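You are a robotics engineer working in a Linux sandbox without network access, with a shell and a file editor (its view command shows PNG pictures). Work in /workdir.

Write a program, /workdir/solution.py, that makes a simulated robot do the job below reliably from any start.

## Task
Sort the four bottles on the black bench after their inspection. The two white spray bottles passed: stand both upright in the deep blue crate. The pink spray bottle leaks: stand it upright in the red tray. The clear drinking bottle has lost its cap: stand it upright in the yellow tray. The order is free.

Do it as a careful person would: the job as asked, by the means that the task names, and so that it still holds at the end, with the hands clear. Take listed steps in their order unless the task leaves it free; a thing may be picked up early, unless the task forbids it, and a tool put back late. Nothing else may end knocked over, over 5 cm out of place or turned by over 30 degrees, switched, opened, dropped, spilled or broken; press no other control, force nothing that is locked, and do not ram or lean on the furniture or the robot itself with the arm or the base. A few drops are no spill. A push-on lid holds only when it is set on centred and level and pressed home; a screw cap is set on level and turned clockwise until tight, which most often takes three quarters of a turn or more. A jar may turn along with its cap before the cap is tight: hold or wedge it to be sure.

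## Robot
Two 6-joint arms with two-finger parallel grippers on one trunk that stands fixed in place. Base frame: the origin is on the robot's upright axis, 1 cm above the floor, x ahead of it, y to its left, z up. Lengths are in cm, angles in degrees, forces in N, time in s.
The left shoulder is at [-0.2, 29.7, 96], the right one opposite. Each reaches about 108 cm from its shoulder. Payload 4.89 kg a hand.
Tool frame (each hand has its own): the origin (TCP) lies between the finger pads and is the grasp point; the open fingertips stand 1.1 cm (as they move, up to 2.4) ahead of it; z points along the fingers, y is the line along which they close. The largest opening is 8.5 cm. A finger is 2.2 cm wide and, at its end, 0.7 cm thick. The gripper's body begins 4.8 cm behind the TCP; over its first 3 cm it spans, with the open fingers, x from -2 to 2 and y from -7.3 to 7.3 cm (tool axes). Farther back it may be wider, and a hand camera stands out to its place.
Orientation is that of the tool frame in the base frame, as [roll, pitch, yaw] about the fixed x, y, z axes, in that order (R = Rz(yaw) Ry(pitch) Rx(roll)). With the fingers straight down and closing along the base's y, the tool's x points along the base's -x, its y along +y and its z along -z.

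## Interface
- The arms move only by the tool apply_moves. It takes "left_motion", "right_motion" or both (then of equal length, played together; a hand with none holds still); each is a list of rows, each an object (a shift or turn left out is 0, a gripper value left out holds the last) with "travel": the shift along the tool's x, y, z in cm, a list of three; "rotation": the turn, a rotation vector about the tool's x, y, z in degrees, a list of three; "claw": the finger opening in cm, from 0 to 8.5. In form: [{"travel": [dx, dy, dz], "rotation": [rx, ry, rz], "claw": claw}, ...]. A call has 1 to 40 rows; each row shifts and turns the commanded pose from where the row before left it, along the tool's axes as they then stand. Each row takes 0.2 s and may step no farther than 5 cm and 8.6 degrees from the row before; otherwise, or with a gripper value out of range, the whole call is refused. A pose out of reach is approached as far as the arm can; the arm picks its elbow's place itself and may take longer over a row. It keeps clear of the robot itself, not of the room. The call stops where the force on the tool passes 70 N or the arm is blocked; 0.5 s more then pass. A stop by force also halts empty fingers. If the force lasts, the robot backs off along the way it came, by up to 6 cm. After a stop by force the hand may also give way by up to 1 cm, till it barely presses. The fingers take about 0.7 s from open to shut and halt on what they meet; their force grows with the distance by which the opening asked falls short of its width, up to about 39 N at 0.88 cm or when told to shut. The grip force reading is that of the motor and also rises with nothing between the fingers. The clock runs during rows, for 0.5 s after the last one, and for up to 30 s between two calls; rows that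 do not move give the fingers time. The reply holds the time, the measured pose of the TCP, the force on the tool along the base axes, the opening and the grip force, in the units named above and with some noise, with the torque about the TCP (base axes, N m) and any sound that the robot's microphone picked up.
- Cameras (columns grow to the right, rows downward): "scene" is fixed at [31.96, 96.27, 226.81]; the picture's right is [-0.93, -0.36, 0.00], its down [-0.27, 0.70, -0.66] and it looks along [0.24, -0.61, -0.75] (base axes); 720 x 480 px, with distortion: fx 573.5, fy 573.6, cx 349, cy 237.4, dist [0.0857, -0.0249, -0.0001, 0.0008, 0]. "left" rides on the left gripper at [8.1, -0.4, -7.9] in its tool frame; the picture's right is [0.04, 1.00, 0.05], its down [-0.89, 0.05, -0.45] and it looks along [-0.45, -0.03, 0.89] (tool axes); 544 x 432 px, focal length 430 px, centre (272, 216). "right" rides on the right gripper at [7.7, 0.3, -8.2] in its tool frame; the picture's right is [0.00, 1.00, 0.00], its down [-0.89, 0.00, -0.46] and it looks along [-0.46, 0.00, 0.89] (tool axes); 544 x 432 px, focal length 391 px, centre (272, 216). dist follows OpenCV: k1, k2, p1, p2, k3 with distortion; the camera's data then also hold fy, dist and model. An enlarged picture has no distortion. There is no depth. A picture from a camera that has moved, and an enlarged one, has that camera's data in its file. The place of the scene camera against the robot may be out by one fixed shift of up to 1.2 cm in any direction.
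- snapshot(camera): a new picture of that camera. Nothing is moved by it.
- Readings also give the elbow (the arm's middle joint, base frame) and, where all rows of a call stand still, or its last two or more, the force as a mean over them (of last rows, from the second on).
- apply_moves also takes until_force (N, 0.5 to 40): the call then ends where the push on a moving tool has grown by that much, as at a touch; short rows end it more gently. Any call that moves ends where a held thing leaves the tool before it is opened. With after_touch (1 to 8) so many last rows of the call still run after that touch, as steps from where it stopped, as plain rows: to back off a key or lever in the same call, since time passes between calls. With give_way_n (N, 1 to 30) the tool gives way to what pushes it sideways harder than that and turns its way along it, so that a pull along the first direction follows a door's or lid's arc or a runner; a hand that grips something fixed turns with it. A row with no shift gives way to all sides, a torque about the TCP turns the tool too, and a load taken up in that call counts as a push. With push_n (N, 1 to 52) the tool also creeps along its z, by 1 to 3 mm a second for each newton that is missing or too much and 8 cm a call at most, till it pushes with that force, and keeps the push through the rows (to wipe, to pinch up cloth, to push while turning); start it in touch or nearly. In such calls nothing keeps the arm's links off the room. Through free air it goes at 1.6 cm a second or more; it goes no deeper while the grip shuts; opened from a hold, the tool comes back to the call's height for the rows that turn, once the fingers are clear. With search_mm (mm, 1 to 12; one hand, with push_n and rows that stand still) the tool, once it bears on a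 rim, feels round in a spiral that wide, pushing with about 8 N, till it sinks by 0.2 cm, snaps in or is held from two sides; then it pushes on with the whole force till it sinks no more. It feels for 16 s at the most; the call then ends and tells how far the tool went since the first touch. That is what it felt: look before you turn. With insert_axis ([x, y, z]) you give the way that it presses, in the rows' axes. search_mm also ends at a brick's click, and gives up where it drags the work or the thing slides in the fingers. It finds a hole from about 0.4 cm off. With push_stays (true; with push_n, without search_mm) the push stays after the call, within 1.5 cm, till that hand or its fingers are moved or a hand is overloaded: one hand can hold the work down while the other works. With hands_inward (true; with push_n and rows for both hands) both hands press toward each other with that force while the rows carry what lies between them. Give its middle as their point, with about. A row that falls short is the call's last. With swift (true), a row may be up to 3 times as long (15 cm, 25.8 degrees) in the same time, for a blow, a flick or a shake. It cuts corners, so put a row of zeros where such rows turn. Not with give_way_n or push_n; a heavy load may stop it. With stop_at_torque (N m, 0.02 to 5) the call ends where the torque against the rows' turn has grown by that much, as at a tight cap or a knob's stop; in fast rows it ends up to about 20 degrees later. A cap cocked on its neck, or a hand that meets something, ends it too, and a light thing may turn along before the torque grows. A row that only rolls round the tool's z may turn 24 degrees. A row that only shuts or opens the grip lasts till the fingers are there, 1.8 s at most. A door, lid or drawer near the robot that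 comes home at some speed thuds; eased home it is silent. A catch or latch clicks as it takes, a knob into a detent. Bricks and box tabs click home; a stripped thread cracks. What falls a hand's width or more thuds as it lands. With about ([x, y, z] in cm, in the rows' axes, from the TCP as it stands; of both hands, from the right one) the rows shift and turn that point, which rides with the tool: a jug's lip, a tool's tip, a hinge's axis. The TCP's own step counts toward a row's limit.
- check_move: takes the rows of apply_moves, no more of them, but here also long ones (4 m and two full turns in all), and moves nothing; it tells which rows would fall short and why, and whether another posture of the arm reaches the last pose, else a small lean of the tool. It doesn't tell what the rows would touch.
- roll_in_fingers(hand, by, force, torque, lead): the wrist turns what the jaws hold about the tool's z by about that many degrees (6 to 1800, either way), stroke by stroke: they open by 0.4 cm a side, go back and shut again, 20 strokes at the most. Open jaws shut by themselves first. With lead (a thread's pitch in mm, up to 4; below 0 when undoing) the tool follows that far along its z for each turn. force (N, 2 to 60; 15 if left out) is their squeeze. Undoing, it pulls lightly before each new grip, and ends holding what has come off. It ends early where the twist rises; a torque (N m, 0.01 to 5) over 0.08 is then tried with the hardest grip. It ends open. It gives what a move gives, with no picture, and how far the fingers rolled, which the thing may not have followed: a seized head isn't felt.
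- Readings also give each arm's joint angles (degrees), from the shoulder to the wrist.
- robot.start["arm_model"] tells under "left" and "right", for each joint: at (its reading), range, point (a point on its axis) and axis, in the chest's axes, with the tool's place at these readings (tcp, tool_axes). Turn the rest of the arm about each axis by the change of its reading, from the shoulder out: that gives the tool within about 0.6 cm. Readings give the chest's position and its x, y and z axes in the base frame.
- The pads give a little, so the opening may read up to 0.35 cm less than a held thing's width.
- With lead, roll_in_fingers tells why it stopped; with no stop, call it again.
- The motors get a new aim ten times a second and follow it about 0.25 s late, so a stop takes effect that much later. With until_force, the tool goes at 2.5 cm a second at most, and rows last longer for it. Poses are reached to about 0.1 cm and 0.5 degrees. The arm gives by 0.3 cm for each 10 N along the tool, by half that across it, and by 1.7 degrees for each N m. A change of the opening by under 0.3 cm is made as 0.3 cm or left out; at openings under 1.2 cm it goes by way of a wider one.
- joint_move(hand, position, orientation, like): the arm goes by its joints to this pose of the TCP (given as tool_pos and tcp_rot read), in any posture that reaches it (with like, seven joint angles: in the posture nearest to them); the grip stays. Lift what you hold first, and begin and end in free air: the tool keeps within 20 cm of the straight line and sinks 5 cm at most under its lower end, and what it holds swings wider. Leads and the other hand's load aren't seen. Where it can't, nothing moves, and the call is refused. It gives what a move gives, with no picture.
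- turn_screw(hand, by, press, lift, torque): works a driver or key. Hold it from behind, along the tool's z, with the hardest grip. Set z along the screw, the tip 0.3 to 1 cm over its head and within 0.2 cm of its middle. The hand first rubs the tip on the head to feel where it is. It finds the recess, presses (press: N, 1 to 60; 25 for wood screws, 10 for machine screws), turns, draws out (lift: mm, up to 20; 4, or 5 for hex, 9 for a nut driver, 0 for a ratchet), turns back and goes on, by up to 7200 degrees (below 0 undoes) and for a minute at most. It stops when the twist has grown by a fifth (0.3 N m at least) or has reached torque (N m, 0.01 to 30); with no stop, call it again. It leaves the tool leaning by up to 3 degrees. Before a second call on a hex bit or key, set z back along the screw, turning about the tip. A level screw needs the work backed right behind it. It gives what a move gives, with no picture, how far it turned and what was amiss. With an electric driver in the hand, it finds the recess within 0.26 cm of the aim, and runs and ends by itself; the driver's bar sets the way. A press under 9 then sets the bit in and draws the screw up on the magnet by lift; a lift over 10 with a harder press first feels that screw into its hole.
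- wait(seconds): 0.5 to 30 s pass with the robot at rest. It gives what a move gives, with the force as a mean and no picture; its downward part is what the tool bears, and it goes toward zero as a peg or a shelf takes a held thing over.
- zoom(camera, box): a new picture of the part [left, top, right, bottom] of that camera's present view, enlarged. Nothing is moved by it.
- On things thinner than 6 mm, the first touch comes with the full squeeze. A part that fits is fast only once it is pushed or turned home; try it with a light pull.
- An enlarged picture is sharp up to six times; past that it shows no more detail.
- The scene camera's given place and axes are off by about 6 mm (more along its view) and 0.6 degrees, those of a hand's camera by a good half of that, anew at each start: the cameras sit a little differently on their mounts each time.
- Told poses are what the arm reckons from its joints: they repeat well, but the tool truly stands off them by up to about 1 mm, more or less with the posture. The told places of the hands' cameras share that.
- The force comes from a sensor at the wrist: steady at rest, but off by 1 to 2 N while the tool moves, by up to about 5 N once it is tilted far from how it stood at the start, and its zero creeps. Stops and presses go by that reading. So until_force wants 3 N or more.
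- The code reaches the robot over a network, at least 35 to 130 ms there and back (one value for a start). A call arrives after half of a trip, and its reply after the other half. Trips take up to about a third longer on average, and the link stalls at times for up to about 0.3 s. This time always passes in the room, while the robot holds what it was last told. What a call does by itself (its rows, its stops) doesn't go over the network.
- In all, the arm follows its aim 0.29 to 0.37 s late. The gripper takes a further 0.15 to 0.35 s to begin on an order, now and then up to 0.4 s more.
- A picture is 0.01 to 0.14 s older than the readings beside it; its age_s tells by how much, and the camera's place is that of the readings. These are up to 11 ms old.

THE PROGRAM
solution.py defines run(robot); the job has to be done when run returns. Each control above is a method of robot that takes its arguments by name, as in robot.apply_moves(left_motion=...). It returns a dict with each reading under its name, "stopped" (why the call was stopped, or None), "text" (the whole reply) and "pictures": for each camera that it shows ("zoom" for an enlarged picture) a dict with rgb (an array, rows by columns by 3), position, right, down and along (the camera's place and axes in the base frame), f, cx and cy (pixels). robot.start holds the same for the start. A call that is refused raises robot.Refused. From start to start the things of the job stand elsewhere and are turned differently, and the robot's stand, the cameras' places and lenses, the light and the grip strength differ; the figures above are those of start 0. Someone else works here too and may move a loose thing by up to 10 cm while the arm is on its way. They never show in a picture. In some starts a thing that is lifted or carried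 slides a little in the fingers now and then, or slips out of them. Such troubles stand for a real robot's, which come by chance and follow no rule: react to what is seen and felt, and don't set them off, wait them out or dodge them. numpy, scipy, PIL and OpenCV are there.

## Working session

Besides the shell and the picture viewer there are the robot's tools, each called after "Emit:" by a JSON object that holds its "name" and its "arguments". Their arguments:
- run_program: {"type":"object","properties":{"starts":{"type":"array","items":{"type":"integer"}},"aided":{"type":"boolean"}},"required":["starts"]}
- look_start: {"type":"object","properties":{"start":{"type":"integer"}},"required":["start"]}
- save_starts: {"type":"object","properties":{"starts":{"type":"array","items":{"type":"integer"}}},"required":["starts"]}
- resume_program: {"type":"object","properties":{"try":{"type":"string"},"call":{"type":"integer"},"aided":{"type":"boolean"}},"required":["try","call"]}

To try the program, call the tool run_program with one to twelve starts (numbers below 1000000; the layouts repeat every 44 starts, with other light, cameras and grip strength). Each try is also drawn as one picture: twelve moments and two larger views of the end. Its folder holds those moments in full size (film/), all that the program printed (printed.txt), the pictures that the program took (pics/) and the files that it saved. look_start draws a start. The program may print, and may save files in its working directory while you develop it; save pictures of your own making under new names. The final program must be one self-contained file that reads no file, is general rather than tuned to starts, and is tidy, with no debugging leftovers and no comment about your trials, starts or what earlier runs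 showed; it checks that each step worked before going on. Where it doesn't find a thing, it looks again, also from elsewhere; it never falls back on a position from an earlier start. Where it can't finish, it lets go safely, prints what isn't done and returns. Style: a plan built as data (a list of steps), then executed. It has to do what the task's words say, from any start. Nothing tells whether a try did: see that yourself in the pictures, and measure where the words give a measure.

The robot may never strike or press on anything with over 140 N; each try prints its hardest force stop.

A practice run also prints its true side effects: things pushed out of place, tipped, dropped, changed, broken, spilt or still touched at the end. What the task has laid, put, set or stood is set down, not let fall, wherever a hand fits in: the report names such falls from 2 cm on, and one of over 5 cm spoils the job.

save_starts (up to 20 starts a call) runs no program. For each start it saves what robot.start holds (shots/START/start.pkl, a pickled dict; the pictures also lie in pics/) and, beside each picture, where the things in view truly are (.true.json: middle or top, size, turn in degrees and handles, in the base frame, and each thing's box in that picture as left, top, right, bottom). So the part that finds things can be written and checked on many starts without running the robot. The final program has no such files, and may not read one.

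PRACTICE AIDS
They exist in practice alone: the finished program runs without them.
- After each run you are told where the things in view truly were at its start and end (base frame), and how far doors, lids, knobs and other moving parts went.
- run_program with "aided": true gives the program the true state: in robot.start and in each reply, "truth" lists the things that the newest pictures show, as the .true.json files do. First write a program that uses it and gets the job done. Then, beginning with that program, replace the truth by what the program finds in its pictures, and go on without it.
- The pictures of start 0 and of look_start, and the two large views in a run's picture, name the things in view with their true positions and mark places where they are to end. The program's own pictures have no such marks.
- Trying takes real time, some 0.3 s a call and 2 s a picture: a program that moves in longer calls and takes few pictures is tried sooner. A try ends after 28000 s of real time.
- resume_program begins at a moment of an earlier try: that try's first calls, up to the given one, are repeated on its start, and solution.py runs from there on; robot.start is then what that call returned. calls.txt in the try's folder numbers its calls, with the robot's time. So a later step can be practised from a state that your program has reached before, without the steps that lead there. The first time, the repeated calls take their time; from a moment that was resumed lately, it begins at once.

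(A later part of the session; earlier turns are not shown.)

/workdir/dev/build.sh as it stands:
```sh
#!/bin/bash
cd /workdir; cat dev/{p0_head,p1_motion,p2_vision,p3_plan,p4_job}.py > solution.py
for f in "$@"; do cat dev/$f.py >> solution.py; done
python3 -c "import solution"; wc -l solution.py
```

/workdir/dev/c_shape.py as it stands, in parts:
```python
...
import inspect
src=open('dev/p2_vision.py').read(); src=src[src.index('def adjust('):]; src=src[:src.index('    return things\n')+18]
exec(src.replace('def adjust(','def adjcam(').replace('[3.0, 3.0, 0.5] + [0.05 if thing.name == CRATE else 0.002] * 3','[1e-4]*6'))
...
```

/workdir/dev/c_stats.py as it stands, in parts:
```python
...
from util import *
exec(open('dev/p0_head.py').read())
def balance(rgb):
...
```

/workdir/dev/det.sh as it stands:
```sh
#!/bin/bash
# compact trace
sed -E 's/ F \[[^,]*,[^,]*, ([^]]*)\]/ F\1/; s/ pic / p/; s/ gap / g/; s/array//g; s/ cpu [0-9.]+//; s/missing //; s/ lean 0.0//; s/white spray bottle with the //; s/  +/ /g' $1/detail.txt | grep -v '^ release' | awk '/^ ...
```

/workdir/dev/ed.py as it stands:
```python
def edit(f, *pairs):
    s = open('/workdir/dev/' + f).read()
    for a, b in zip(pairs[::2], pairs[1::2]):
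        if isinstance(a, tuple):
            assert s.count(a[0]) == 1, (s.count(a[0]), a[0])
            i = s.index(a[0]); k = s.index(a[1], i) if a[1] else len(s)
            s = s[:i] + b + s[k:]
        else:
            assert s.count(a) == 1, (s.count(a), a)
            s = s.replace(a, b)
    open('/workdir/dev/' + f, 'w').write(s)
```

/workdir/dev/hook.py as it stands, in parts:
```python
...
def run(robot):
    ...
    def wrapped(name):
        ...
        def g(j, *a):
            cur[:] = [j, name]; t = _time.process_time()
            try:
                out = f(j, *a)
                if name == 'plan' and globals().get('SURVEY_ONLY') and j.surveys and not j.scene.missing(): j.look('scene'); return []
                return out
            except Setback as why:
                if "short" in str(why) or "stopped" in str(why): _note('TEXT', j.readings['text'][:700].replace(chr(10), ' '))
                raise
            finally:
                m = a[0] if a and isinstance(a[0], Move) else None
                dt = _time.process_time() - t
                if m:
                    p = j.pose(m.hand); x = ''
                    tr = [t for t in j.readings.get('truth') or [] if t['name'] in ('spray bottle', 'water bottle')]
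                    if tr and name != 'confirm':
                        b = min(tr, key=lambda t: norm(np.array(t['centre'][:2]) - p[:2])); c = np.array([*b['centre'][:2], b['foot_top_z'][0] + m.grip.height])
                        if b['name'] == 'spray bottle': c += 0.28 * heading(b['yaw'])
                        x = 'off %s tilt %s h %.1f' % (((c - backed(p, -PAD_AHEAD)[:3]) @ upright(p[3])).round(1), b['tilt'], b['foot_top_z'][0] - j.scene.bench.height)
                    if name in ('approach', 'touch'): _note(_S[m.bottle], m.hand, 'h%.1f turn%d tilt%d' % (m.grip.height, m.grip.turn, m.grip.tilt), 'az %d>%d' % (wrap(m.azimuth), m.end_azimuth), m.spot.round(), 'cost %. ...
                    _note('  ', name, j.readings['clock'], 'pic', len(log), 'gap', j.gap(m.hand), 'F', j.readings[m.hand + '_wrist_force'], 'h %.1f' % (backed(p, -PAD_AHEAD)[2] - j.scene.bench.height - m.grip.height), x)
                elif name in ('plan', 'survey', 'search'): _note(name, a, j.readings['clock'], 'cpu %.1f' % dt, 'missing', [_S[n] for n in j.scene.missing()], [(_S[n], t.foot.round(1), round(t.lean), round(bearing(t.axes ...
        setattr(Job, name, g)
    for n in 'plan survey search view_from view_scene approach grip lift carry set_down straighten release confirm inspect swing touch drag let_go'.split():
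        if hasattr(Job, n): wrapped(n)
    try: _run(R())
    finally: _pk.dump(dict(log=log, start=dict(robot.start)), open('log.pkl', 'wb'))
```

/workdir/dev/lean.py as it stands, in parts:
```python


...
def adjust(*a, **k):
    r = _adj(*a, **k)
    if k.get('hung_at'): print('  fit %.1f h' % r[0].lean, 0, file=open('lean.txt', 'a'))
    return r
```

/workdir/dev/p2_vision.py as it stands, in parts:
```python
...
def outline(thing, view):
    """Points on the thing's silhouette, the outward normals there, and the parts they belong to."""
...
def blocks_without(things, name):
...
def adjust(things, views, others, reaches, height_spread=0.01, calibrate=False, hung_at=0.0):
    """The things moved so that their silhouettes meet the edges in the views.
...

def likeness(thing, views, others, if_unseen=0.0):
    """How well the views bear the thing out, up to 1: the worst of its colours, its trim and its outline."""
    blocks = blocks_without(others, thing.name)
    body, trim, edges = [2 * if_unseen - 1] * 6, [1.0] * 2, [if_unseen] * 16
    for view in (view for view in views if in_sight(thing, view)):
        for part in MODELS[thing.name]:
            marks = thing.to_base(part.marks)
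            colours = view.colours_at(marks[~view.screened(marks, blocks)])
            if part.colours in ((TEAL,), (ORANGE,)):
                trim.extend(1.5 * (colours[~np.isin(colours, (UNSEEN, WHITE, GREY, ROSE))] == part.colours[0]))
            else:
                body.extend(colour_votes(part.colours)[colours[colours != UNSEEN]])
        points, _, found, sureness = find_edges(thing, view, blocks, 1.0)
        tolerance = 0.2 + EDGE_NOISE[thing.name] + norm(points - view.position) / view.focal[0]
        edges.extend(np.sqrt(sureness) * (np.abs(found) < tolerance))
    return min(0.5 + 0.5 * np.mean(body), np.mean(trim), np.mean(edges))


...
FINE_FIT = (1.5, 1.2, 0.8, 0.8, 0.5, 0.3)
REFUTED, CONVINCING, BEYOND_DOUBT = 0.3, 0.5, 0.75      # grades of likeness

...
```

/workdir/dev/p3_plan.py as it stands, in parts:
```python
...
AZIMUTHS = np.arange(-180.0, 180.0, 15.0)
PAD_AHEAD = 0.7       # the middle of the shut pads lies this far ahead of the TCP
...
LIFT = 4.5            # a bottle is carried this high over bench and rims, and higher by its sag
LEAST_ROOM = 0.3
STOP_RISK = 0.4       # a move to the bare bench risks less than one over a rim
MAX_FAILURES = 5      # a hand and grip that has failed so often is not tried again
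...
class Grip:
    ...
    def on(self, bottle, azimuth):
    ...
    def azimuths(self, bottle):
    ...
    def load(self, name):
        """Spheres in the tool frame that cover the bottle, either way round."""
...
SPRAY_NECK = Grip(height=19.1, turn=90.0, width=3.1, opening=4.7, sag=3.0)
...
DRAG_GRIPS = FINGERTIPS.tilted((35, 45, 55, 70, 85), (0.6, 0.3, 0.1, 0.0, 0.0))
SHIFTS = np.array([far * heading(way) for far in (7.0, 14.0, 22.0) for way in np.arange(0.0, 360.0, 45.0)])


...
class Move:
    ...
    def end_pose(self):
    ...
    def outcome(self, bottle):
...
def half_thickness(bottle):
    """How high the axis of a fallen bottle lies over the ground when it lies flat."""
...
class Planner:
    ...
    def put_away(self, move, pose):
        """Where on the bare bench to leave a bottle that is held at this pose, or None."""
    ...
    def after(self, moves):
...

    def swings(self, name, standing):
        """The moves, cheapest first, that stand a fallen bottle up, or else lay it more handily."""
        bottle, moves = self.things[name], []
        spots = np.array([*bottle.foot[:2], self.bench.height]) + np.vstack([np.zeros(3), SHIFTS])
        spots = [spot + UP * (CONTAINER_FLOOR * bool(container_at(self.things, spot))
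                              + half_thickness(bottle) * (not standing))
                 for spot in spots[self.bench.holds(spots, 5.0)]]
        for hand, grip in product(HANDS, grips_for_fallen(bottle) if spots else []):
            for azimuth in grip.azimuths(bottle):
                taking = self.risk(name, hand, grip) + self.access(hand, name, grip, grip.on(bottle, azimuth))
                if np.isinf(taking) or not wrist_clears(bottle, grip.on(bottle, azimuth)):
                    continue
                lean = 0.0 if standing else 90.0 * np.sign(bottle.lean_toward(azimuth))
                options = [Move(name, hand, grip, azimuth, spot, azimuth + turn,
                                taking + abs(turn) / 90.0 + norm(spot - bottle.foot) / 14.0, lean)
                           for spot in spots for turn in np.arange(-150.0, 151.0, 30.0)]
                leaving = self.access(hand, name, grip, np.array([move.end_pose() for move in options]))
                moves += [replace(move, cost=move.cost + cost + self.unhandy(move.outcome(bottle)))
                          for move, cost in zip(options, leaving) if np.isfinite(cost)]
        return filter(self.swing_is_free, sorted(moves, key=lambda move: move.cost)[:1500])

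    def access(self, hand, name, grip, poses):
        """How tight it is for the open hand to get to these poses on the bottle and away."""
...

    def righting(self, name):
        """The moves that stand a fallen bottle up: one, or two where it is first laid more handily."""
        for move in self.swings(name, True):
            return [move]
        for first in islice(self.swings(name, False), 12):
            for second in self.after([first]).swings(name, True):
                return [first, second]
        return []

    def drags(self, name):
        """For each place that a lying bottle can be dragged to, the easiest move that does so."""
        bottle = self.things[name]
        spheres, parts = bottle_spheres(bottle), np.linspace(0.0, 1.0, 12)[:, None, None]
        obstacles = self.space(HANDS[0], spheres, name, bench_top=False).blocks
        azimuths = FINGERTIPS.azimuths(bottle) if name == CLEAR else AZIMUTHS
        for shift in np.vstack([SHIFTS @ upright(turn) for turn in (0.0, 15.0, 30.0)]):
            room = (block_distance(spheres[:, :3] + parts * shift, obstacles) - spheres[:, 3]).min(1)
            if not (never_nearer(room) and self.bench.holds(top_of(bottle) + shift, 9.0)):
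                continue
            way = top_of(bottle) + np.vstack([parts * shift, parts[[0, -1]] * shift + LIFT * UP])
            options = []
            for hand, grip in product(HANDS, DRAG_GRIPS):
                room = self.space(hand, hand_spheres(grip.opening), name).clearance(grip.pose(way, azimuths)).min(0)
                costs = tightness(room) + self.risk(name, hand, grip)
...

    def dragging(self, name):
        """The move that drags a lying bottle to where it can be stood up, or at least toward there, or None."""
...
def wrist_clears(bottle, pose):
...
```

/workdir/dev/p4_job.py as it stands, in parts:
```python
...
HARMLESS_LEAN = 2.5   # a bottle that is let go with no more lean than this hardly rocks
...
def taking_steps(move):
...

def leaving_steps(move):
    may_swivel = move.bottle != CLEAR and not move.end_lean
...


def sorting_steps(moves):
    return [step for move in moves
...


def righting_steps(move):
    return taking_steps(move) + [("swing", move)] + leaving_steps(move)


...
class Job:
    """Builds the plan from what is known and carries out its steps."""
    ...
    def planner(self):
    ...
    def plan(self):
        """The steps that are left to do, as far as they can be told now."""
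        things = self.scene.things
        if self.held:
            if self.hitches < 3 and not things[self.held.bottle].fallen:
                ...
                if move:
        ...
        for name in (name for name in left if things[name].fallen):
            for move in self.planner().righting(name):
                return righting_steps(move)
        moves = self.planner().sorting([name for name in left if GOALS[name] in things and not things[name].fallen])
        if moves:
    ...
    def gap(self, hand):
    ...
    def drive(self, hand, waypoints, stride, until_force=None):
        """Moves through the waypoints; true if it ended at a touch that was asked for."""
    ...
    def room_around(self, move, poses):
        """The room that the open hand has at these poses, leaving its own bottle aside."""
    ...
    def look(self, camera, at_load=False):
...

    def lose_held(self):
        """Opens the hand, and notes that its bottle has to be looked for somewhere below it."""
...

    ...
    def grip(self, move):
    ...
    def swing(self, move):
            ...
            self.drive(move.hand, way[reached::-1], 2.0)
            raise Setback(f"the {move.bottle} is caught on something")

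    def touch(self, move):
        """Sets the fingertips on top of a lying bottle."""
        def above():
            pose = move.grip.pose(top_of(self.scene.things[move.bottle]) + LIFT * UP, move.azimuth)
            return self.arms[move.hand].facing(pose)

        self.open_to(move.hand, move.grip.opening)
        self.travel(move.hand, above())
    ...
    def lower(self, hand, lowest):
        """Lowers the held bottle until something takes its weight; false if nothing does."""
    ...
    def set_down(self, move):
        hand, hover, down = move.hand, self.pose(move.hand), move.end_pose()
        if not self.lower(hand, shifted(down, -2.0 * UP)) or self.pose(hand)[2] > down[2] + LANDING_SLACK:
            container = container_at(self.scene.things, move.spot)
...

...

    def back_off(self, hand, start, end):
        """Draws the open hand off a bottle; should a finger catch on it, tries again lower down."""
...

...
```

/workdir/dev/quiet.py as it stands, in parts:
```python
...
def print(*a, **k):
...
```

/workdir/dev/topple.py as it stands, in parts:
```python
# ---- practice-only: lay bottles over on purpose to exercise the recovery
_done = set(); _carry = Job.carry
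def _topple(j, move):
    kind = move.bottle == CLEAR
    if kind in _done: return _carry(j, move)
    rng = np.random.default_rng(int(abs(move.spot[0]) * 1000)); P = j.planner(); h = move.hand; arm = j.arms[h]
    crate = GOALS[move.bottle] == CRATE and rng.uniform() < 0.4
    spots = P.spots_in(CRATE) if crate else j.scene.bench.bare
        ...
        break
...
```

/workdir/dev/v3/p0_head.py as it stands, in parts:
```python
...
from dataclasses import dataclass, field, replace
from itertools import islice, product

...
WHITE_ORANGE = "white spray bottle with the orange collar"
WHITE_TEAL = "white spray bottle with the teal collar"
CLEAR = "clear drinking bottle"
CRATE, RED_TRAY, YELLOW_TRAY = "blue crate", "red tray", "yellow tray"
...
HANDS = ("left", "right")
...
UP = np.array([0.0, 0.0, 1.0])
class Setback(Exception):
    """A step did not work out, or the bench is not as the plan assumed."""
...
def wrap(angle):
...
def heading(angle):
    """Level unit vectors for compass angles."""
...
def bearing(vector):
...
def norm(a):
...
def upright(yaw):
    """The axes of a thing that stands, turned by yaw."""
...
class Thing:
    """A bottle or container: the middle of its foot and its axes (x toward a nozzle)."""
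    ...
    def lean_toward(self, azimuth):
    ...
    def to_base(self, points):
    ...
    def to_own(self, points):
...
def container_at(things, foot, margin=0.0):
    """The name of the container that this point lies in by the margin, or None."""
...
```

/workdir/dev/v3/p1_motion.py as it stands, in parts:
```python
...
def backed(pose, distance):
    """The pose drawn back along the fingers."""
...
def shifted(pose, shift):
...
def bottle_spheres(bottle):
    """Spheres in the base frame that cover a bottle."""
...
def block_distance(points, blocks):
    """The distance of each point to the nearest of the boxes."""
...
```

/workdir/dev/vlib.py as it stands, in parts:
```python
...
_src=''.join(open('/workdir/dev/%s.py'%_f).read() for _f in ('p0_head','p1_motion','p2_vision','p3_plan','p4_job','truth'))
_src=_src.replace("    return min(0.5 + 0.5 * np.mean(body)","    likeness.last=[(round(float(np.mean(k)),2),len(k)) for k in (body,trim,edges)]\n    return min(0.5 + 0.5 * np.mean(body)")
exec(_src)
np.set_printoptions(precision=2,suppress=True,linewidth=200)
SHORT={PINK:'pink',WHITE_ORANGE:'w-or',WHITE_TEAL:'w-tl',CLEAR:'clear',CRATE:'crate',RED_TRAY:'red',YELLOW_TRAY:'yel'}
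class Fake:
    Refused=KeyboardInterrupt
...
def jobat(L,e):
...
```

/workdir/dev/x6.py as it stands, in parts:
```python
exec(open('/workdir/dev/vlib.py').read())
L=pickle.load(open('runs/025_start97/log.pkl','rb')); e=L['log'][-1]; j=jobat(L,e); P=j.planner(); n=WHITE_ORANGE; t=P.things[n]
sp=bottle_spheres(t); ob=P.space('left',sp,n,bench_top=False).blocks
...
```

```bash
cd /workdir; dev/det.sh runs/027_start97 | grep -v '^plan' | cut -c1-260; tail -qn 1 runs/020_start22/calls.txt runs/020_start68/calls.txt; for d in runs/018*; do echo $d $(tail -n1 $d/calls.txt) $(grep 'Not done' $d/printed.txt); done
```

```text
survey () 366.9 [] [('w-or', ([ 81. , 5.2, 100.9]), 91, 19)]
w-or right h2.0 turn0 tilt55 az 45>45 [ 75. -16. 101.] cost 5.4| touch 391.2 p24 g3.0 F2.2 h 5.9 | drag 399.1 p24 g3.0 F-0.7 h 9.9 
search ('orange collar',) 422.6 [] [('w-or', ([ 78.8, -18.3, 101. ]), 91, 59)]
w-or right h2.0 turn0 tilt70 az -30>-30 [ 72. -20. 101.] cost 2.6| touch 439.6 p30 g3.05 F2.2 h 5.9 | drag 444.4 p30 g2.97 F-0.2 h 9.8 
search ('orange collar',) 468.3 [] [('w-or', ([ 72.9, -18.9, 101. ]), 91, 56)]
w-or right h19.1 turn90 tilt-10 az 56>-3 [ 51. -19. 101.] cost 10.4 lean 90.0|approach 478 p37|grip g3.05 F1.7 h -16.3 |swing g3.05 F-2.8 h -15.5 |set_down g3.05 F-2.4 h -16.3 |confirm 509 p39
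w-or right h19.1 turn90 tilt20 az -3>-3 [ 51. -19. 98.] cost 5.3|approach 514 p42|grip g3.08 F-0.1 h -16.4 |swing g3.08 F-7.5 h 0.8 |set_down g3.08 F-3.4 h 0.2 | straighten 536.7 p44 g3.08 F-3.4 h 0.2 |confirm 546 p46
w-or right h19.1 turn90 tilt16 az -3>-15 [ 65. -20. 98.] cost 1.4|approach 552 p49|grip g3.13 F1.6 h -0.1 |lift g3.13 F-7.4 h 7.4 |carry g4.64 F1.8 h 7.5 
search ('orange collar',) 585.2 [] [('w-or', ([ 61.3, -14.2, 97.9]), 0, 16)]
w-or left h19.1 turn90 tilt30 az 11>-30 [89. 36. 98.] cost 8.0|approach 599 p56|grip g3.32 F2.1 h -0.0 |lift g3.08 F-6.3 h 7.5 |carry g3.05 F-6.6 h 25.7 |set_down g3.05 F-5.0 h 0.8 | straighten 629.7 p59 g3.05 F-5.0 h 0.8 |confirm 639 p61
307 576.9 s snapshot
169 356.6 s apply_moves
runs/018_start2 215 498.6 s snapshot
runs/018_start3 199 481.8 s snapshot
runs/018_start4 169 405.1 s snapshot Not done: the white spray bottle with the orange collar does not stand in the blue crate.
runs/018_start6 183 430.2 s snapshot Not done: the white spray bottle with the teal collar does not stand in the blue crate.
runs/018_start8 191 411.1 s snapshot
```

```bash
cd /workdir; cat > dev/x5.py <<'EOF'
exec(open('/workdir/dev/vlib.py').read())
for d in ['runs/020_start68','runs/018_start4','runs/018_start6']:
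    L=pickle.load(open(d+'/log.pkl','rb')); e=L['log'][-1]; j=jobat(L,e); P=j.planner()
    for n,t in j.scene.things.items():
        if t.fallen:
            c=j.scene.things[CRATE]
            print(d,SHORT[n],t.foot,round(t.lean),round(bearing(t.axes[:,2])),'roll',t.axes[2].round(1),'crate',c.foot,round(c.yaw),c.size,'in crate frame',c.to_own(t.foot)[:2],c.to_own(t.to_base([0,0,27]))[:2],[(SHORT[k],c.to_own(P.things[k].foot)[:2]) for k in (WHITE_TEAL,WHITE_ORANGE) if k!=n])
            for h in HANDS:
                for tl in (-40,-25,-10,0,10,20,30,42):
                    for g in (replace(SPRAY_NECK,tilt=tl),replace(SPRAY_NECK,tilt=180.-tl)):
                        for az in g.azimuths(t):
                            a=P.access(h,n,g,g.on(t,az))
                            if np.isfinite(a): print('  ',h,g.tilt,round(wrap(g.on(t,az)[4])),round(float(a),1),wrist_clears(t,g.on(t,az)),end=';')
            print()
EOF
python3 dev/x5.py
```

```text
Traceback (most recent call last):
  File "/workdir/dev/x5.py", line 7, in <module>
    print(d,SHORT[n],t.foot,round(t.lean),round(bearing(t.axes[:,2])),'roll',t.axes[2].round(1),'crate',c.foot,round(c.yaw),c.size,'in crate frame',c.to_own(t.foot)[:2],c.to_own(t.to_base([0,0,27]))[:2],[(SHORT[k],c.to_own(P.things[k].foot)[:2]) for k in (WHITE_TEAL,WHITE_ORANGE) if k!=n])
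                                                                                                                                                                                                                               ~~~~~~~~^^^
KeyError: 'white spray bottle with the orange collar'
```

```bash
cd /workdir; sed -i 's/if k!=n\]/if k!=n and k in P.things]/' dev/x5.py; python3 dev/x5.py; cat runs/020_start68/printed.txt; dev/det.sh runs/020_start68 | tail -5 | cut -c1-200
```

```text
runs/020_start68 w-tl [ 75.82  18.17 101.69] 91 -43 roll [ 0. -1. -0.] crate [81.04 10.34 98.46] -2 [38.43 28.9  18.91] in crate frame [-5.46  7.66] [ 14.8  -10.19] []

runs/018_start4 w-or [ 69.7   34.88 100.79] 91 4 roll [-0. -1. -0.] crate [79.59 36.98 97.49] -4 [39.56 29.56 17.07] in crate frame [-9.75 -2.71] [16.99  1.01] [('w-tl', array([-10.98,   6.16]))]

runs/018_start6 w-tl [ 67.91  45.62 100.58] 91 -32 roll [-0. -1. -0.] crate [75.7  37.66 97.32] -4 [39.37 29.45 18.87] in crate frame [-8.34  7.38] [15.45 -5.38] [('w-or', array([10.5 ,  5.98]))]

Setback in step 'carry': the white spray bottle with the teal collar slipped out of the fingers
Setback in step 'inspect': the white spray bottle with the orange collar did not stay in place
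Not done: the white spray bottle with the teal collar does not stand in the blue crate.
search ('teal collar',) 318.0 [] [('w-tl', ([ 75.8, 18.2, 101.7]), 91, -43)]
plan () 318.0 [] [('w-tl', ([ 75.8, 18.2, 101.7]), 91, -43)]
plan () 340.8 ['w-or'] [('w-tl', ([ 75.8, 18.2, 101.7]), 91, -43)]
search ('orange collar',) 351.9 [] [('w-tl', ([ 75.8, 18.2, 101.7]), 91, -43), ('w-or', ([73.5, 3.2, 98.8]), 0, -120)]
plan () 351.9 [] [('w-tl', ([ 75.8, 18.2, 101.7]), 91, -43)]
```

```bash
cd /workdir; python3 - <<'EOF'
exec(open('/workdir/dev/ed.py').read())
edit('p2_vision.py',
'''def likeness(thing, views, others, if_unseen=0.0):
    """How well the views bear the thing out, up to 1: the worst of its colours, its trim and its outline."""
''','''def grades(thing, views, others, if_unseen=0.0):
    """How well the views bear out the thing's colours, its trim and its outline, each up to about 1."""
''',
'''    return min(0.5 + 0.5 * np.mean(body), np.mean(trim), np.mean(edges))
''','''    return 0.5 + 0.5 * np.mean(body), np.mean(trim), np.mean(edges)


def likeness(thing, views, others, if_unseen=0.0):
    return min(grades(thing, views, others, if_unseen))
''','# grades of likeness','# degrees of likeness')
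edit('vlib.py','''_src=_src.replace("    return min(0.5 + 0.5 * np.mean(body)",''','''_src=_src.replace("    return 0.5 + 0.5 * np.mean(body)",''','''\\n    return min(0.5 + 0.5''','''\\n    return 0.5 + 0.5''')
edit('p3_plan.py',
'''    def swings(self, name, standing):
        """The moves, cheapest first, that stand a fallen bottle up, or else lay it more handily."""
''','''    def swings(self, name, standing, rise=0.0):
        """The moves, cheapest first, that bring a fallen bottle upright at this height, or else lay it more handily."""
''',
'''+ half_thickness(bottle) * (not standing))''','''+ (rise if standing else half_thickness(bottle)))''',
('''    def righting(self, name):''','''    def drags('''),'''    def righting(self, name):
        """The next move toward standing a fallen bottle up, or None.

        If that cannot be done where it lies, it is first laid more handily or hoisted into the air.
        """
        def hoists(planner):
            return (move for move in islice(planner.swings(name, True, HOIST), 12)
                    if planner.put_away(move, move.end_pose()))

        in_crate = container_at(self.things, self.things[name].foot) == CRATE
        layings = (move for move in islice(self.swings(name, False), 12)
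                   if any(self.after([move]).swings(name, True)) or in_crate and any(hoists(self.after([move]))))
        return next(chain(self.swings(name, True), hoists(self) if in_crate else (), layings, hoists(self)), None)

''','''LEAST_ROOM = 0.3
''','''HOIST = 24.0          # a fallen bottle that is hoisted ends this high
LEAST_ROOM = 0.3
''')
edit('p0_head.py','import islice','import chain, islice')
edit('p4_job.py',
('''def leaving_steps(move):''','''def sorting_steps'''),'''def if_it_may_swivel(action, move):
    return [(action, move)] if move.bottle != CLEAR and not move.end_lean else []


def leaving_steps(move):
    return [("set_down", move), *if_it_may_swivel("straighten", move), ("release", move), ("confirm", move)]


''',
'''def righting_steps(move):
    return taking_steps(move) + [("swing", move)] + leaving_steps(move)
''','''def righting_steps(move, hoisted):
    steps = [*taking_steps(move), ("swing", move), *if_it_may_swivel("align", move)]
    return steps if hoisted else steps + leaving_steps(move)
''',
'''            for move in self.planner().righting(name):
                return righting_steps(move)
''','''            move = self.planner().righting(name)
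            if move:
                return righting_steps(move, move.spot[2] >= self.scene.bench.height + HOIST)
''',
'''            raise Setback(f"the {move.bottle} is caught on something")
''','''            raise Setback(f"the {move.bottle} is caught on something")
        self.note_arrival(move)

    def align(self, move):
        """Tilts the hand by as much as the bottle has sagged in the fingers while it was brought round."""
        pose = self.tilted_against(self.lean_in_hand(move.grip.height, np.arange(-40.0, 41.0, 8.0)))
        self.drive(move.hand, [pose], 1.5)
        self.held.grip = replace(move.grip, tilt=pose[4])
''',
'''        hand, hover, down = move.hand, self.pose(move.hand), move.end_pose()
''','''        hand, hover, down = move.hand, self.pose(move.hand), replace(move, grip=self.held.grip).end_pose()
''',
('''        things = self.scene.things
        things[move.bottle] = replace(move, azimuth''','''    def back_off('''),'''        self.note_arrival(move)

    def straighten(self, move):
        """A bottle that slides in the fingers swings its foot toward the wrist: tilts the hand to undo that."""
        for tries_left in (2, 1, 0):
            pose = self.pose(move.hand)
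            height = backed(pose, -PAD_AHEAD)[2] - move.spot[2]
            lean = max(self.lean_in_hand(height, [0.0]), 0.0)
            self.scene.things[move.bottle].foot = move.spot - height * np.radians(lean) * heading(pose[3])
            tilted = self.tilted_against(lean)
            if lean < HARMLESS_LEAN or pose[4] - tilted[4] < 1.5 or not tries_left:
                return
            self.drive(move.hand, [shifted(pose, UP), shifted(tilted, UP)], 1.5)
            self.lower(move.hand, shifted(tilted, -2.0 * UP))

''',
'''    def lose_held(self):''','''    def note_arrival(self, move):
        """Notes that the held bottle has come to the end of this move."""
        move = replace(move, grip=self.held.grip, azimuth=self.held.azimuth)
        self.scene.things[move.bottle] = move.outcome(self.scene.things[move.bottle])
        self.held = replace(move, azimuth=move.end_azimuth)

    def lean_in_hand(self, height, guesses):
        """How far the bottle that is held at this height leans toward the hand's azimuth, by the best of the fits."""
        hand, things = self.held.hand, self.scene.things
        pads, bottle = backed(self.pose(hand), -PAD_AHEAD), things[self.held.bottle]
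        views = [self.look(camera, at_load=True) for camera in (hand, "scene")]
        fits = []
        for lean in guesses:
            axes = Rotation.from_rotvec(lean * heading(pads[3] + 90.0), degrees=True).as_matrix() @ bottle.axes
            guess = replace(bottle, foot=pads[:3] - height * axes[:, 2], axes=axes)
            fits += adjust([guess], views, things, FINE_FIT, hung_at=height)
        return max(fits, key=lambda fit: sum(grades(fit, views, things))).lean_toward(pads[3])

    def tilted_against(self, lean):
        """The pose of the holding hand, turned about its pads against this lean as far as there is room."""
        pads = backed(self.pose(self.held.hand), -PAD_AHEAD)
        poses = backed(pads - np.outer(np.linspace(0.0, lean, 13), (0, 0, 0, 0, 1)), PAD_AHEAD)
        room = self.room_around(self.held, poses)
        return poses[np.argmin(np.r_[room >= min(room[0], LEAST_ROOM), False]) - 1]

    def lose_held(self):''')
edit('hook.py','swing touch','swing align touch',"'gap', j.gap(m.hand), 'F'","'gap', j.gap(m.hand), 'F'"," - m.grip.height), x)"," - m.grip.height), x + (' t%.0f' % p[4] if name in ('align', 'straighten') else ''))")
EOF
cat > dev/x5.py <<'EOF'
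exec(open('/workdir/dev/vlib.py').read())
def sh(m): return m and (m.hand,m.grip.height,m.grip.tilt,round(m.azimuth),round(m.end_azimuth),m.spot.round(),m.end_lean)
for d in ['runs/020_start68','runs/018_start4','runs/018_start6']:
    L=pickle.load(open(d+'/log.pkl','rb')); e=L['log'][-1]; j=jobat(L,e); P=j.planner()
    for n,t in j.scene.things.items():
        if t.fallen:
            t0=time.time(); print(d,sh(P.righting(n))); m=P.dragging(n); print('  drag',sh(m), 'then',m and sh(replace(P,things={**P.things,n:replace(t,foot=m.spot)}).righting(n)),round(time.time()-t0))
EOF
python3 dev/x5.py
```

```text
runs/020_start68 None
  drag None then None 0
runs/018_start4 None
  drag None then None 0
runs/018_start6 None
  drag None then None 0
```

```bash
cd /workdir; python3 - <<'EOF'
exec(open('/workdir/dev/ed.py').read())
edit('p3_plan.py','''SHIFTS = np.array([far * heading(way) for far in (7.0, 14.0, 22.0) for way in np.arange(0.0, 360.0, 45.0)])
''','''DRAG_SHIFTS = np.vstack([far * heading(AZIMUTHS) for far in (4.0, 7.0, 14.0, 22.0)])
SWING_SHIFTS = np.vstack([np.zeros(3)] + [far * heading(AZIMUTHS[::3]) for far in (7.0, 14.0, 22.0)])
''','np.vstack([np.zeros(3), SHIFTS])','SWING_SHIFTS','np.vstack([SHIFTS @ upright(turn) for turn in (0.0, 15.0, 30.0)])','DRAG_SHIFTS')
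EOF
cat > dev/t_crate.py <<'EOF'
exec(open('/workdir/dev/vlib.py').read())
rng=np.random.default_rng(0); C=Counter()
for d in sys.argv[2:]:
    L=pickle.load(open(d+'/log.pkl','rb')); e=L['log'][-1]; print(d[-3:],end=' ')
    for k in range(int(sys.argv[1])):
        j=jobat(L,e); S=j.scene; name=WHITE_TEAL; S.things.pop(name,None); c=S.things[CRATE]
        if k%2: S.things.pop(WHITE_ORANGE)
        bl=blocks_without(S.things,None)
        for _ in range(20000):
            ax=Rotation.from_euler('zyz',(rng.choice([90,270]),90,rng.uniform(0,360)),degrees=True).as_matrix()
            t=Thing(name,np.zeros(3),ax); t.foot=c.to_base([*rng.uniform(-9,9,2),3.3])-ax[:,2]*13; sp=bottle_spheres(t)
            if (block_distance(sp[:,:3],bl)-sp[:,3]).min()>-0.3: break
        else: continue
        S.things[name]=t; P=j.planner(); m=P.righting(name); r='-'
        if m: r='lay' if m.end_lean else 'hoist' if m.spot[2]>115 else 'stand'
        else:
            m=P.dragging(name)
            if m: r='drag+' if replace(P,things={**S.things,name:replace(t,foot=m.spot)}).righting(name) else 'drag-'
        a=min(j.arms.values(),key=lambda a:norm(c.foot-a.base)); C[k%2,r]+=1
        print('%s%d/r%d:%s'%('*'*(1-k%2),wrap(bearing(ax[:,2])-bearing(c.foot-a.base)),norm((t.to_base([0,0,19])-a.base)[:2]),r),end=' ')
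    print()
print(sorted(C.items()))
EOF
python3 dev/x5.py; time python3 dev/t_crate.py 6 runs/022_start9[0-7]
```

```text
runs/020_start68 None
  drag None then None 0
runs/018_start4 None
  drag None then None 2
runs/018_start6 None
  drag ('left', 2.0, 85.0, 135, 135, array([ 64.,  45., 101.]), 0.0) then ('left', 19.1, 10.0, -32, -2, array([ 64.,  38., 122.]), 0.0) 6
t90 *-165/r74:- -166/r75:- *-174/r76:- 14/r87:hoist *-167/r74:- -159/r76:- 
t91 *-173/r79:- -152/r72:- *-163/r78:- 20/r86:hoist *4/r84:hoist -23/r84:hoist 
t92 *5/r81:drag+ -14/r82:hoist *-1/r76:hoist 149/r67:- *37/r75:hoist -153/r67:- 
t93 *23/r74:- 1/r76:lay *19/r74:hoist -167/r63:- *21/r72:- -157/r63:- 
t94 *-141/r66:- 3/r77:drag+ *-171/r65:- -16/r74:hoist *7/r77:- -32/r78:lay 
t95 *-162/r44:- 0/r56:hoist *-4/r51:hoist 18/r52:hoist *-5/r51:hoist -142/r43:stand 
t96 *32/r71:- -165/r61:- *-176/r65:- -167/r65:- *15/r74:- -161/r61:- 
t97 *60/r70:- 176/r66:drag- *-127/r62:- 7/r73:hoist *-132/r61:- -145/r69:drag- 
[((0, '-'), 17), ((0, 'drag+'), 1), ((0, 'hoist'), 6), ((1, '-'), 10), ((1, 'drag+'), 1), ((1, 'drag-'), 2), ((1, 'hoist'), 8), ((1, 'lay'), 2), ((1, 'stand'), 1)]
real	4m45.859s
user	4m45.053s
sys	0m0.264s
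```

```bash
cd /workdir; sed -i 's/rng.uniform() < 0.4/rng.uniform() < 0.7/; s/_done = set();/_done = {True};/' dev/topple.py; sed -i 's/    if kind in _done: return/    if kind in _done or container_at(j.scene.things, move.spot) != CRATE: return/' dev/topple.py; sed -i "s/if k.get('hung_at'): print('  fit %.1f h' % r\[0\].lean, 0/if 0: print(/; s/if 0: print(, /if 0: print(/" dev/lean.py; cat >> dev/lean.py <<'EOF'
_lih = Job.lean_in_hand
def _lih2(j, *a):
    r = _lih(j, *a); print('  fit %.1f h' % r, 0, file=open('lean.txt', 'a')); return r
Job.lean_in_hand = _lih2
EOF
cat > dev/leans.sh <<'EOF'
for d in "$@"; do echo -n "${d#runs/}: "; sed -E 's/^([0-9]+)\.[0-9] held tilt ([-0-9]+) gap [0-9.]+ lean /H\2:/; s/^[0-9.]+ ---- tilt [-0-9]+ gap [0-9.]+ lean /o/; s/  fit ([^ ]*) h .*/[\1]/' $d/lean.txt | uniq | tr '\n' ' '; echo; done
EOF
dev/build.sh topple lean hook
```

```text
1965 solution.py
```

Emit:
{"name": "run_program", "arguments": {"starts": [2,4,6,7,9,12], "aided": true}}

```text
start 2: the program ran to its end; ended at 382 s after 180 calls; force stops 0; side effects: none; picture: runs/028_start2/film.png
truly, at the start (base frame, cm): spray bottle middle [73.1, -29.4, 111.9], turned -104.0 degrees; parts tray middle [76.4, -48.4, 101.1], turned 166.0 degrees; spray bottle middle [62.4, -30.6, 111.9], turned 99.0 degrees; grey tote middle [85.8, 22.0, 106.9], turned 4.0 degrees; spray bottle middle [91.9, -7.8, 111.9], turned 32.0 degrees; water bottle middle [102.9, -21.8, 109.0], turned -146.0 degrees; parts tray middle [50.8, -2.0, 101.1], turned -51.0 degrees; second spray bottle trigger middle [63.0, -34.2, 120.9], turned to -0.0 degrees (shut 0.0, open 20.0)
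truly, at the end (base frame, cm): spray bottle middle [74.2, -47.8, 112.3], turned -62.0 degrees; parts tray middle [76.4, -48.4, 101.1], turned 166.0 degrees; spray bottle middle [91.8, 22.3, 112.3], turned 76.0 degrees; grey tote middle [85.8, 22.0, 106.9], turned 4.0 degrees; spray bottle middle [79.7, 15.6, 112.3], turned 30.0 degrees; water bottle middle [49.8, -0.7, 109.5], turned -87.0 degrees; parts tray middle [50.8, -2.0, 101.1], turned -51.0 degrees
truly, parts that move: second spray bottle trigger turns from 0 (shut) to 20 (open) degrees: -0 at the start, -0 to -0 on the way, -0 at the end; spray bottle trigger turns from 0 (shut) to 20 (open) degrees: -0 at the start, -0 to -0 on the way, -0 at the end; third spray bottle trigger turns from 0 (shut) to 20 (open) degrees: -0 at the start, -0 to -0 on the way, -0 at the end
All four bottles stand where they belong.

start 4: the program ran to its end; ended at 382 s after 176 calls; force stops 0; side effects: none; picture: runs/028_start4/film.png
truly, at the start (base frame, cm): spray bottle middle [82.2, -42.1, 111.0], turned -132.0 degrees; parts tray middle [94.1, -18.7, 100.3], turned 30.0 degrees; spray bottle middle [73.5, -1.7, 111.0], turned 15.0 degrees; grey tote middle [79.8, 37.1, 106.2], turned -3.0 degrees; spray bottle middle [51.5, -11.5, 111.0], turned 107.0 degrees; water bottle middle [94.4, 3.4, 108.2], turned -128.0 degrees; parts tray middle [68.1, 10.6, 100.3], turned 16.0 degrees; third spray bottle trigger middle [52.6, -15.0, 120.1], turned to -0.0 degrees (shut 0.0, open 20.0); second spray bottle trigger middle [69.9, -2.6, 120.1], turned to -0.0 degrees (shut 0.0, open 20.0)
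truly, at the end (base frame, cm): spray bottle middle [93.9, -18.5, 111.4], turned -120.0 degrees; parts tray middle [94.1, -18.7, 100.3], turned 30.0 degrees; spray bottle middle [85.6, 30.2, 111.4], turned 32.0 degrees; grey tote middle [79.8, 37.1, 106.2], turned -3.0 degrees; spray bottle middle [72.7, 31.2, 111.4], turned 16.0 degrees; water bottle middle [66.1, 10.3, 108.6], turned -111.0 degrees; parts tray middle [68.1, 10.6, 100.3], turned 16.0 degrees
truly, parts that move: third spray bottle trigger turns from 0 (shut) to 20 (open) degrees: -0 at the start, -0 to -0 on the way, -0 at the end; second spray bottle trigger turns from 0 (shut) to 20 (open) degrees: -0 at the start, -0 to -0 on the way, -0 at the end; spray bottle trigger turns from 0 (shut) to 20 (open) degrees: -0 at the start, -0 to -0 on the way, -0 at the end
All four bottles stand where they belong.

start 6: the program ran to its end; ended at 507 s after 215 calls; force stops 0; side effects: none; picture: runs/028_start6/film.png
truly, at the start (base frame, cm): spray bottle middle [44.4, -14.7, 110.8], turned 30.0 degrees; parts tray middle [91.8, -10.5, 100.1], turned -148.0 degrees; spray bottle middle [61.7, -36.4, 110.8], turned 83.0 degrees; grey tote middle [75.9, 37.8, 106.8], turned -4.0 degrees; spray bottle middle [73.4, -3.1, 110.8], turned 52.0 degrees; water bottle middle [94.6, 9.3, 108.0], turned 119.0 degrees; parts tray middle [57.3, 14.7, 100.1], turned -3.0 degrees; spray bottle trigger middle [41.3, -16.5, 119.8], turned to -0.0 degrees (shut 0.0, open 20.0); tool holder middle [47.1, -35.4, 105.0], turned -139.0 degrees; third spray bottle trigger middle [71.2, -6.0, 119.8], turned to -0.0 degrees (shut 0.0, open 20.0)
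truly, at the end (base frame, cm): spray bottle middle [89.8, -11.5, 111.2], turned 74.0 degrees; parts tray middle [91.8, -10.5, 100.1], turned -148.0 degrees; spray bottle middle [74.8, 31.6, 111.2], turned 44.0 degrees; grey tote middle [76.3, 37.7, 106.8], turned -4.0 degrees; spray bottle middle [85.8, 30.6, 111.2], turned 44.0 degrees; water bottle middle [55.4, 14.9, 108.4], turned 104.0 degrees; parts tray middle [57.3, 14.7, 100.1], turned -3.0 degrees; tool holder middle [42.7, -52.7, 105.4], turned -138.0 degrees
truly, parts that move: spray bottle trigger turns from 0 (shut) to 20 (open) degrees: -0 at the start, -0 to -0 on the way, -0 at the end; third spray bottle trigger turns from 0 (shut) to 20 (open) degrees: -0 at the start, -0 to -0 on the way, -0 at the end; second spray bottle trigger turns from 0 (shut) to 20 (open) degrees: -0 at the start, -0 to -0 on the way, -0 at the end
Setback in step 'carry': TEST topple
All four bottles stand where they belong.

start 7: the program ran to its end; ended at 325 s after 155 calls; force stops 0; side effects: none; picture: runs/028_start7/film.png
truly, at the start (base frame, cm): spray bottle middle [79.2, 44.4, 111.9], turned 140.0 degrees; parts tray middle [105.0, 51.8, 101.2], turned -151.0 degrees; spray bottle middle [83.4, 9.4, 111.9], turned -93.0 degrees; grey tote middle [47.6, 68.1, 107.3], turned 56.0 degrees; spray bottle middle [67.6, 25.2, 111.9], turned 20.0 degrees; water bottle middle [86.6, 70.2, 109.1], turned -101.0 degrees; parts tray middle [61.1, 40.3, 101.2], turned -142.0 degrees; third spray bottle trigger middle [64.2, 24.0, 120.9], turned to -0.0 degrees (shut 0.0, open 20.0)
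truly, at the end (base frame, cm): spray bottle middle [103.2, 50.4, 112.3], turned 104.0 degrees; parts tray middle [105.0, 51.8, 101.2], turned -151.0 degrees; spray bottle middle [47.2, 55.7, 112.3], turned -168.0 degrees; grey tote middle [47.6, 68.1, 107.3], turned 56.0 degrees; spray bottle middle [56.2, 69.6, 112.3], turned 97.0 degrees; water bottle middle [61.1, 40.2, 109.5], turned -79.0 degrees; parts tray middle [61.1, 40.3, 101.2], turned -142.0 degrees; second spray bottle trigger middle [50.7, 56.4, 121.3], turned to -0.0 degrees (shut 0.0, open 20.0); third spray bottle trigger middle [56.6, 66.0, 121.3], turned to -0.0 degrees (shut 0.0, open 20.0)
truly, parts that move: third spray bottle trigger turns from 0 (shut) to 20 (open) degrees: -0 at the start, -0 to -0 on the way, -0 at the end; spray bottle trigger turns from 0 (shut) to 20 (open) degrees: -0 at the start, -0 to -0 on the way, -0 at the end; second spray bottle trigger turns from 0 (shut) to 20 (open) degrees: -0 at the start, -0 to -0 on the way, -0 at the end
All four bottles stand where they belong.

start 9: the program ran to its end; ended at 474 s after 208 calls; force stops 0; side effects: none; picture: runs/028_start9/film.png
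truly, at the start (base frame, cm): spray bottle middle [47.0, -26.7, 111.7], turned 137.0 degrees; parts tray middle [64.5, 5.6, 101.0], turned 104.0 degrees; spray bottle middle [80.3, 8.3, 111.7], turned 125.0 degrees; grey tote middle [76.9, 35.7, 107.4], turned -4.0 degrees; spray bottle middle [53.3, -19.4, 111.7], turned -161.0 degrees; water bottle middle [97.1, -2.3, 108.9], turned -113.0 degrees; parts tray middle [72.3, -40.3, 101.0], turned 90.0 degrees; spray bottle trigger middle [49.7, -29.2, 120.7], turned to -0.0 degrees (shut 0.0, open 20.0); third spray bottle trigger middle [56.7, -18.2, 120.7], turned to -0.0 degrees (shut 0.0, open 20.0)
truly, at the end (base frame, cm): spray bottle middle [64.4, 5.7, 112.1], turned -89.0 degrees; parts tray middle [64.5, 5.6, 101.0], turned 104.0 degrees; spray bottle middle [68.5, 28.7, 112.1], turned 15.0 degrees; grey tote middle [76.9, 35.7, 107.4], turned -4.0 degrees; spray bottle middle [83.7, 28.4, 112.1], turned -159.0 degrees; water bottle middle [72.0, -40.1, 109.3], turned -98.0 degrees; parts tray middle [72.3, -40.3, 101.0], turned 90.0 degrees
truly, parts that move: spray bottle trigger turns from 0 (shut) to 20 (open) degrees: -0 at the start, -0 to -0 on the way, -0 at the end; third spray bottle trigger turns from 0 (shut) to 20 (open) degrees: -0 at the start, -0 to -0 on the way, -0 at the end; second spray bottle trigger turns from 0 (shut) to 20 (open) degrees: -0 at the start, -0 to -0 on the way, -0 at the end
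Setback in step 'carry': TEST topple
All four bottles stand where they belong.

start 12: the program ran to its end; ended at 511 s after 208 calls; force stops 0; side effects: none; picture: runs/028_start12/film.png
truly, at the start (base frame, cm): spray bottle middle [71.4, -14.6, 111.5], turned -164.0 degrees; parts tray middle [95.5, -53.6, 100.8], turned -99.0 degrees; spray bottle middle [59.1, -40.8, 111.5], turned -89.0 degrees; grey tote middle [85.7, 34.5, 106.9], turned -88.0 degrees; spray bottle middle [50.0, -49.5, 111.5], turned 7.0 degrees; water bottle middle [83.3, -3.8, 108.7], turned -86.0 degrees; parts tray middle [54.4, -16.5, 100.8], turned -91.0 degrees; third spray bottle trigger middle [46.4, -50.0, 120.6], turned to -0.0 degrees (shut 0.0, open 20.0); second spray bottle trigger middle [59.1, -37.2, 120.6], turned to -0.0 degrees (shut 0.0, open 20.0); spray bottle trigger middle [74.9, -13.6, 120.6], turned to -0.0 degrees (shut 0.0, open 20.0)
truly, at the end (base frame, cm): spray bottle middle [95.1, -54.0, 111.9], turned 76.0 degrees; parts tray middle [95.5, -53.6, 100.8], turned -99.0 degrees; spray bottle middle [85.7, 27.6, 111.9], turned -148.0 degrees; grey tote middle [85.7, 34.5, 106.9], turned -88.0 degrees; spray bottle middle [92.1, 41.2, 111.9], turned 76.0 degrees; water bottle middle [54.4, -14.5, 109.1], turned -83.0 degrees; parts tray middle [54.4, -16.5, 100.8], turned -91.0 degrees
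truly, parts that move: third spray bottle trigger turns from 0 (shut) to 20 (open) degrees: -0 at the start, -0 to -0 on the way, -0 at the end; second spray bottle trigger turns from 0 (shut) to 20 (open) degrees: -0 at the start, -0 to -0 on the way, -0 at the end; spray bottle trigger turns from 0 (shut) to 20 (open) degrees: -0 at the start, -0 to -0 on the way, -0 at the end
Setback in step 'carry': TEST topple
All four bottles stand where they belong.
```

```bash
cd /workdir; bash dev/leans.sh runs/028*; for d in runs/028*; do echo $d; grep -E '^(w-|pink|search)' $d/detail.txt | sed -E 's/array//; s/ +/ /g; s/^search.*missing/search/; s/cost [0-9.]+ //' | awk '/^search/{s=1} s' | head -8 | tr '\n' '|'; echo; done
```

```text
028_start12: H68:43 o91 H134:25 H170:8 [7.2] [-0.0] [0.2] [0.4] [0.1] [1.1] 
028_start2: [0.5] [0.4] [-0.2] [0.5] 
028_start4: [0.0] [-0.3] [0.1] [-0.6] [0.2] 
028_start6: H82:45 o91 H80:87 H80:91 o91 H45:16 H10:7 [-6.4] [0.2] [0.0] [-0.0] [0.1] [1.0] 
028_start7: [-0.1] [0.2] [0.0] [-0.5] 
028_start9: H23:5 H23:8 [5.2] H20:5 H19:4 [2.4] H37:7 H37:8 H83:50 o91 H23:6 H23:5 [4.8] [-0.2] o91 GUARD 316.1 o91 H45:18 H10:17 [-15.8] [0.9] [1.2] 
runs/028_start12
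search [] [('w-tl', ([ 57.1, 21.5, 101.2]), 91, -58)]|w-tl left h19.1 turn90 tilt170 az 122>92 [52. 26. 98.] lean 0.0|w-or right h19.1 turn90 tilt30 az 0>-30 [ 60. -40. 98.] lean 0.0|w-or left h19.1 turn90 tilt30 az -30>-60 [86. 28. 99.] lean 0.0|pink right h19.1 turn90 tilt23 az 105>-15 [ 95. -54. 99.] lean 0.0|w-tl left h19.1 turn90 tilt30 az -84>-15 [92. 41. 99.] lean 0.0|
runs/028_start2

runs/028_start4

runs/028_start6
search [] [('w-tl', ([ 67.4, 39.4, 100.3]), 90, -7)]|w-tl left h19.1 turn90 tilt-10 az -7>-7 [ 60. 39. 101.] lean 90.0|w-tl left h19.1 turn90 tilt10 az -7>-7 [ 65. 35. 122.] lean 0.0|w-tl left h19.1 turn90 tilt30 az -25>-45 [86. 31. 98.] lean 0.0|pink left h19.1 turn90 tilt16 az -60>-15 [ 90. -11. 98.] lean 0.0|w-or right h25.0 turn0 tilt78 az 83>45 [ 50. -10. 97.] lean 0.0|w-or left h19.1 turn90 tilt30 az -45>-45 [75. 31. 98.] lean 0.0|
runs/028_start7

runs/028_start9
search [] [('w-or', ([ 62.1, 40.5, 101.5]), 91, -5)]|pink left h19.1 turn90 tilt23 az -132>0 [64. 6. 99.] lean 0.0|w-or left h2.0 turn0 tilt70 az 105>105 [ 60. 44. 101.] lean 0.0|search [] [('w-or', ([ 60.8, 43.8, 101.6]), 91, -6)]|w-or left h19.1 turn90 tilt10 az -6>-6 [ 66. 39. 123.] lean 0.0|w-or left h19.1 turn90 tilt30 az -9>-75 [69. 29. 99.] lean 0.0|
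```

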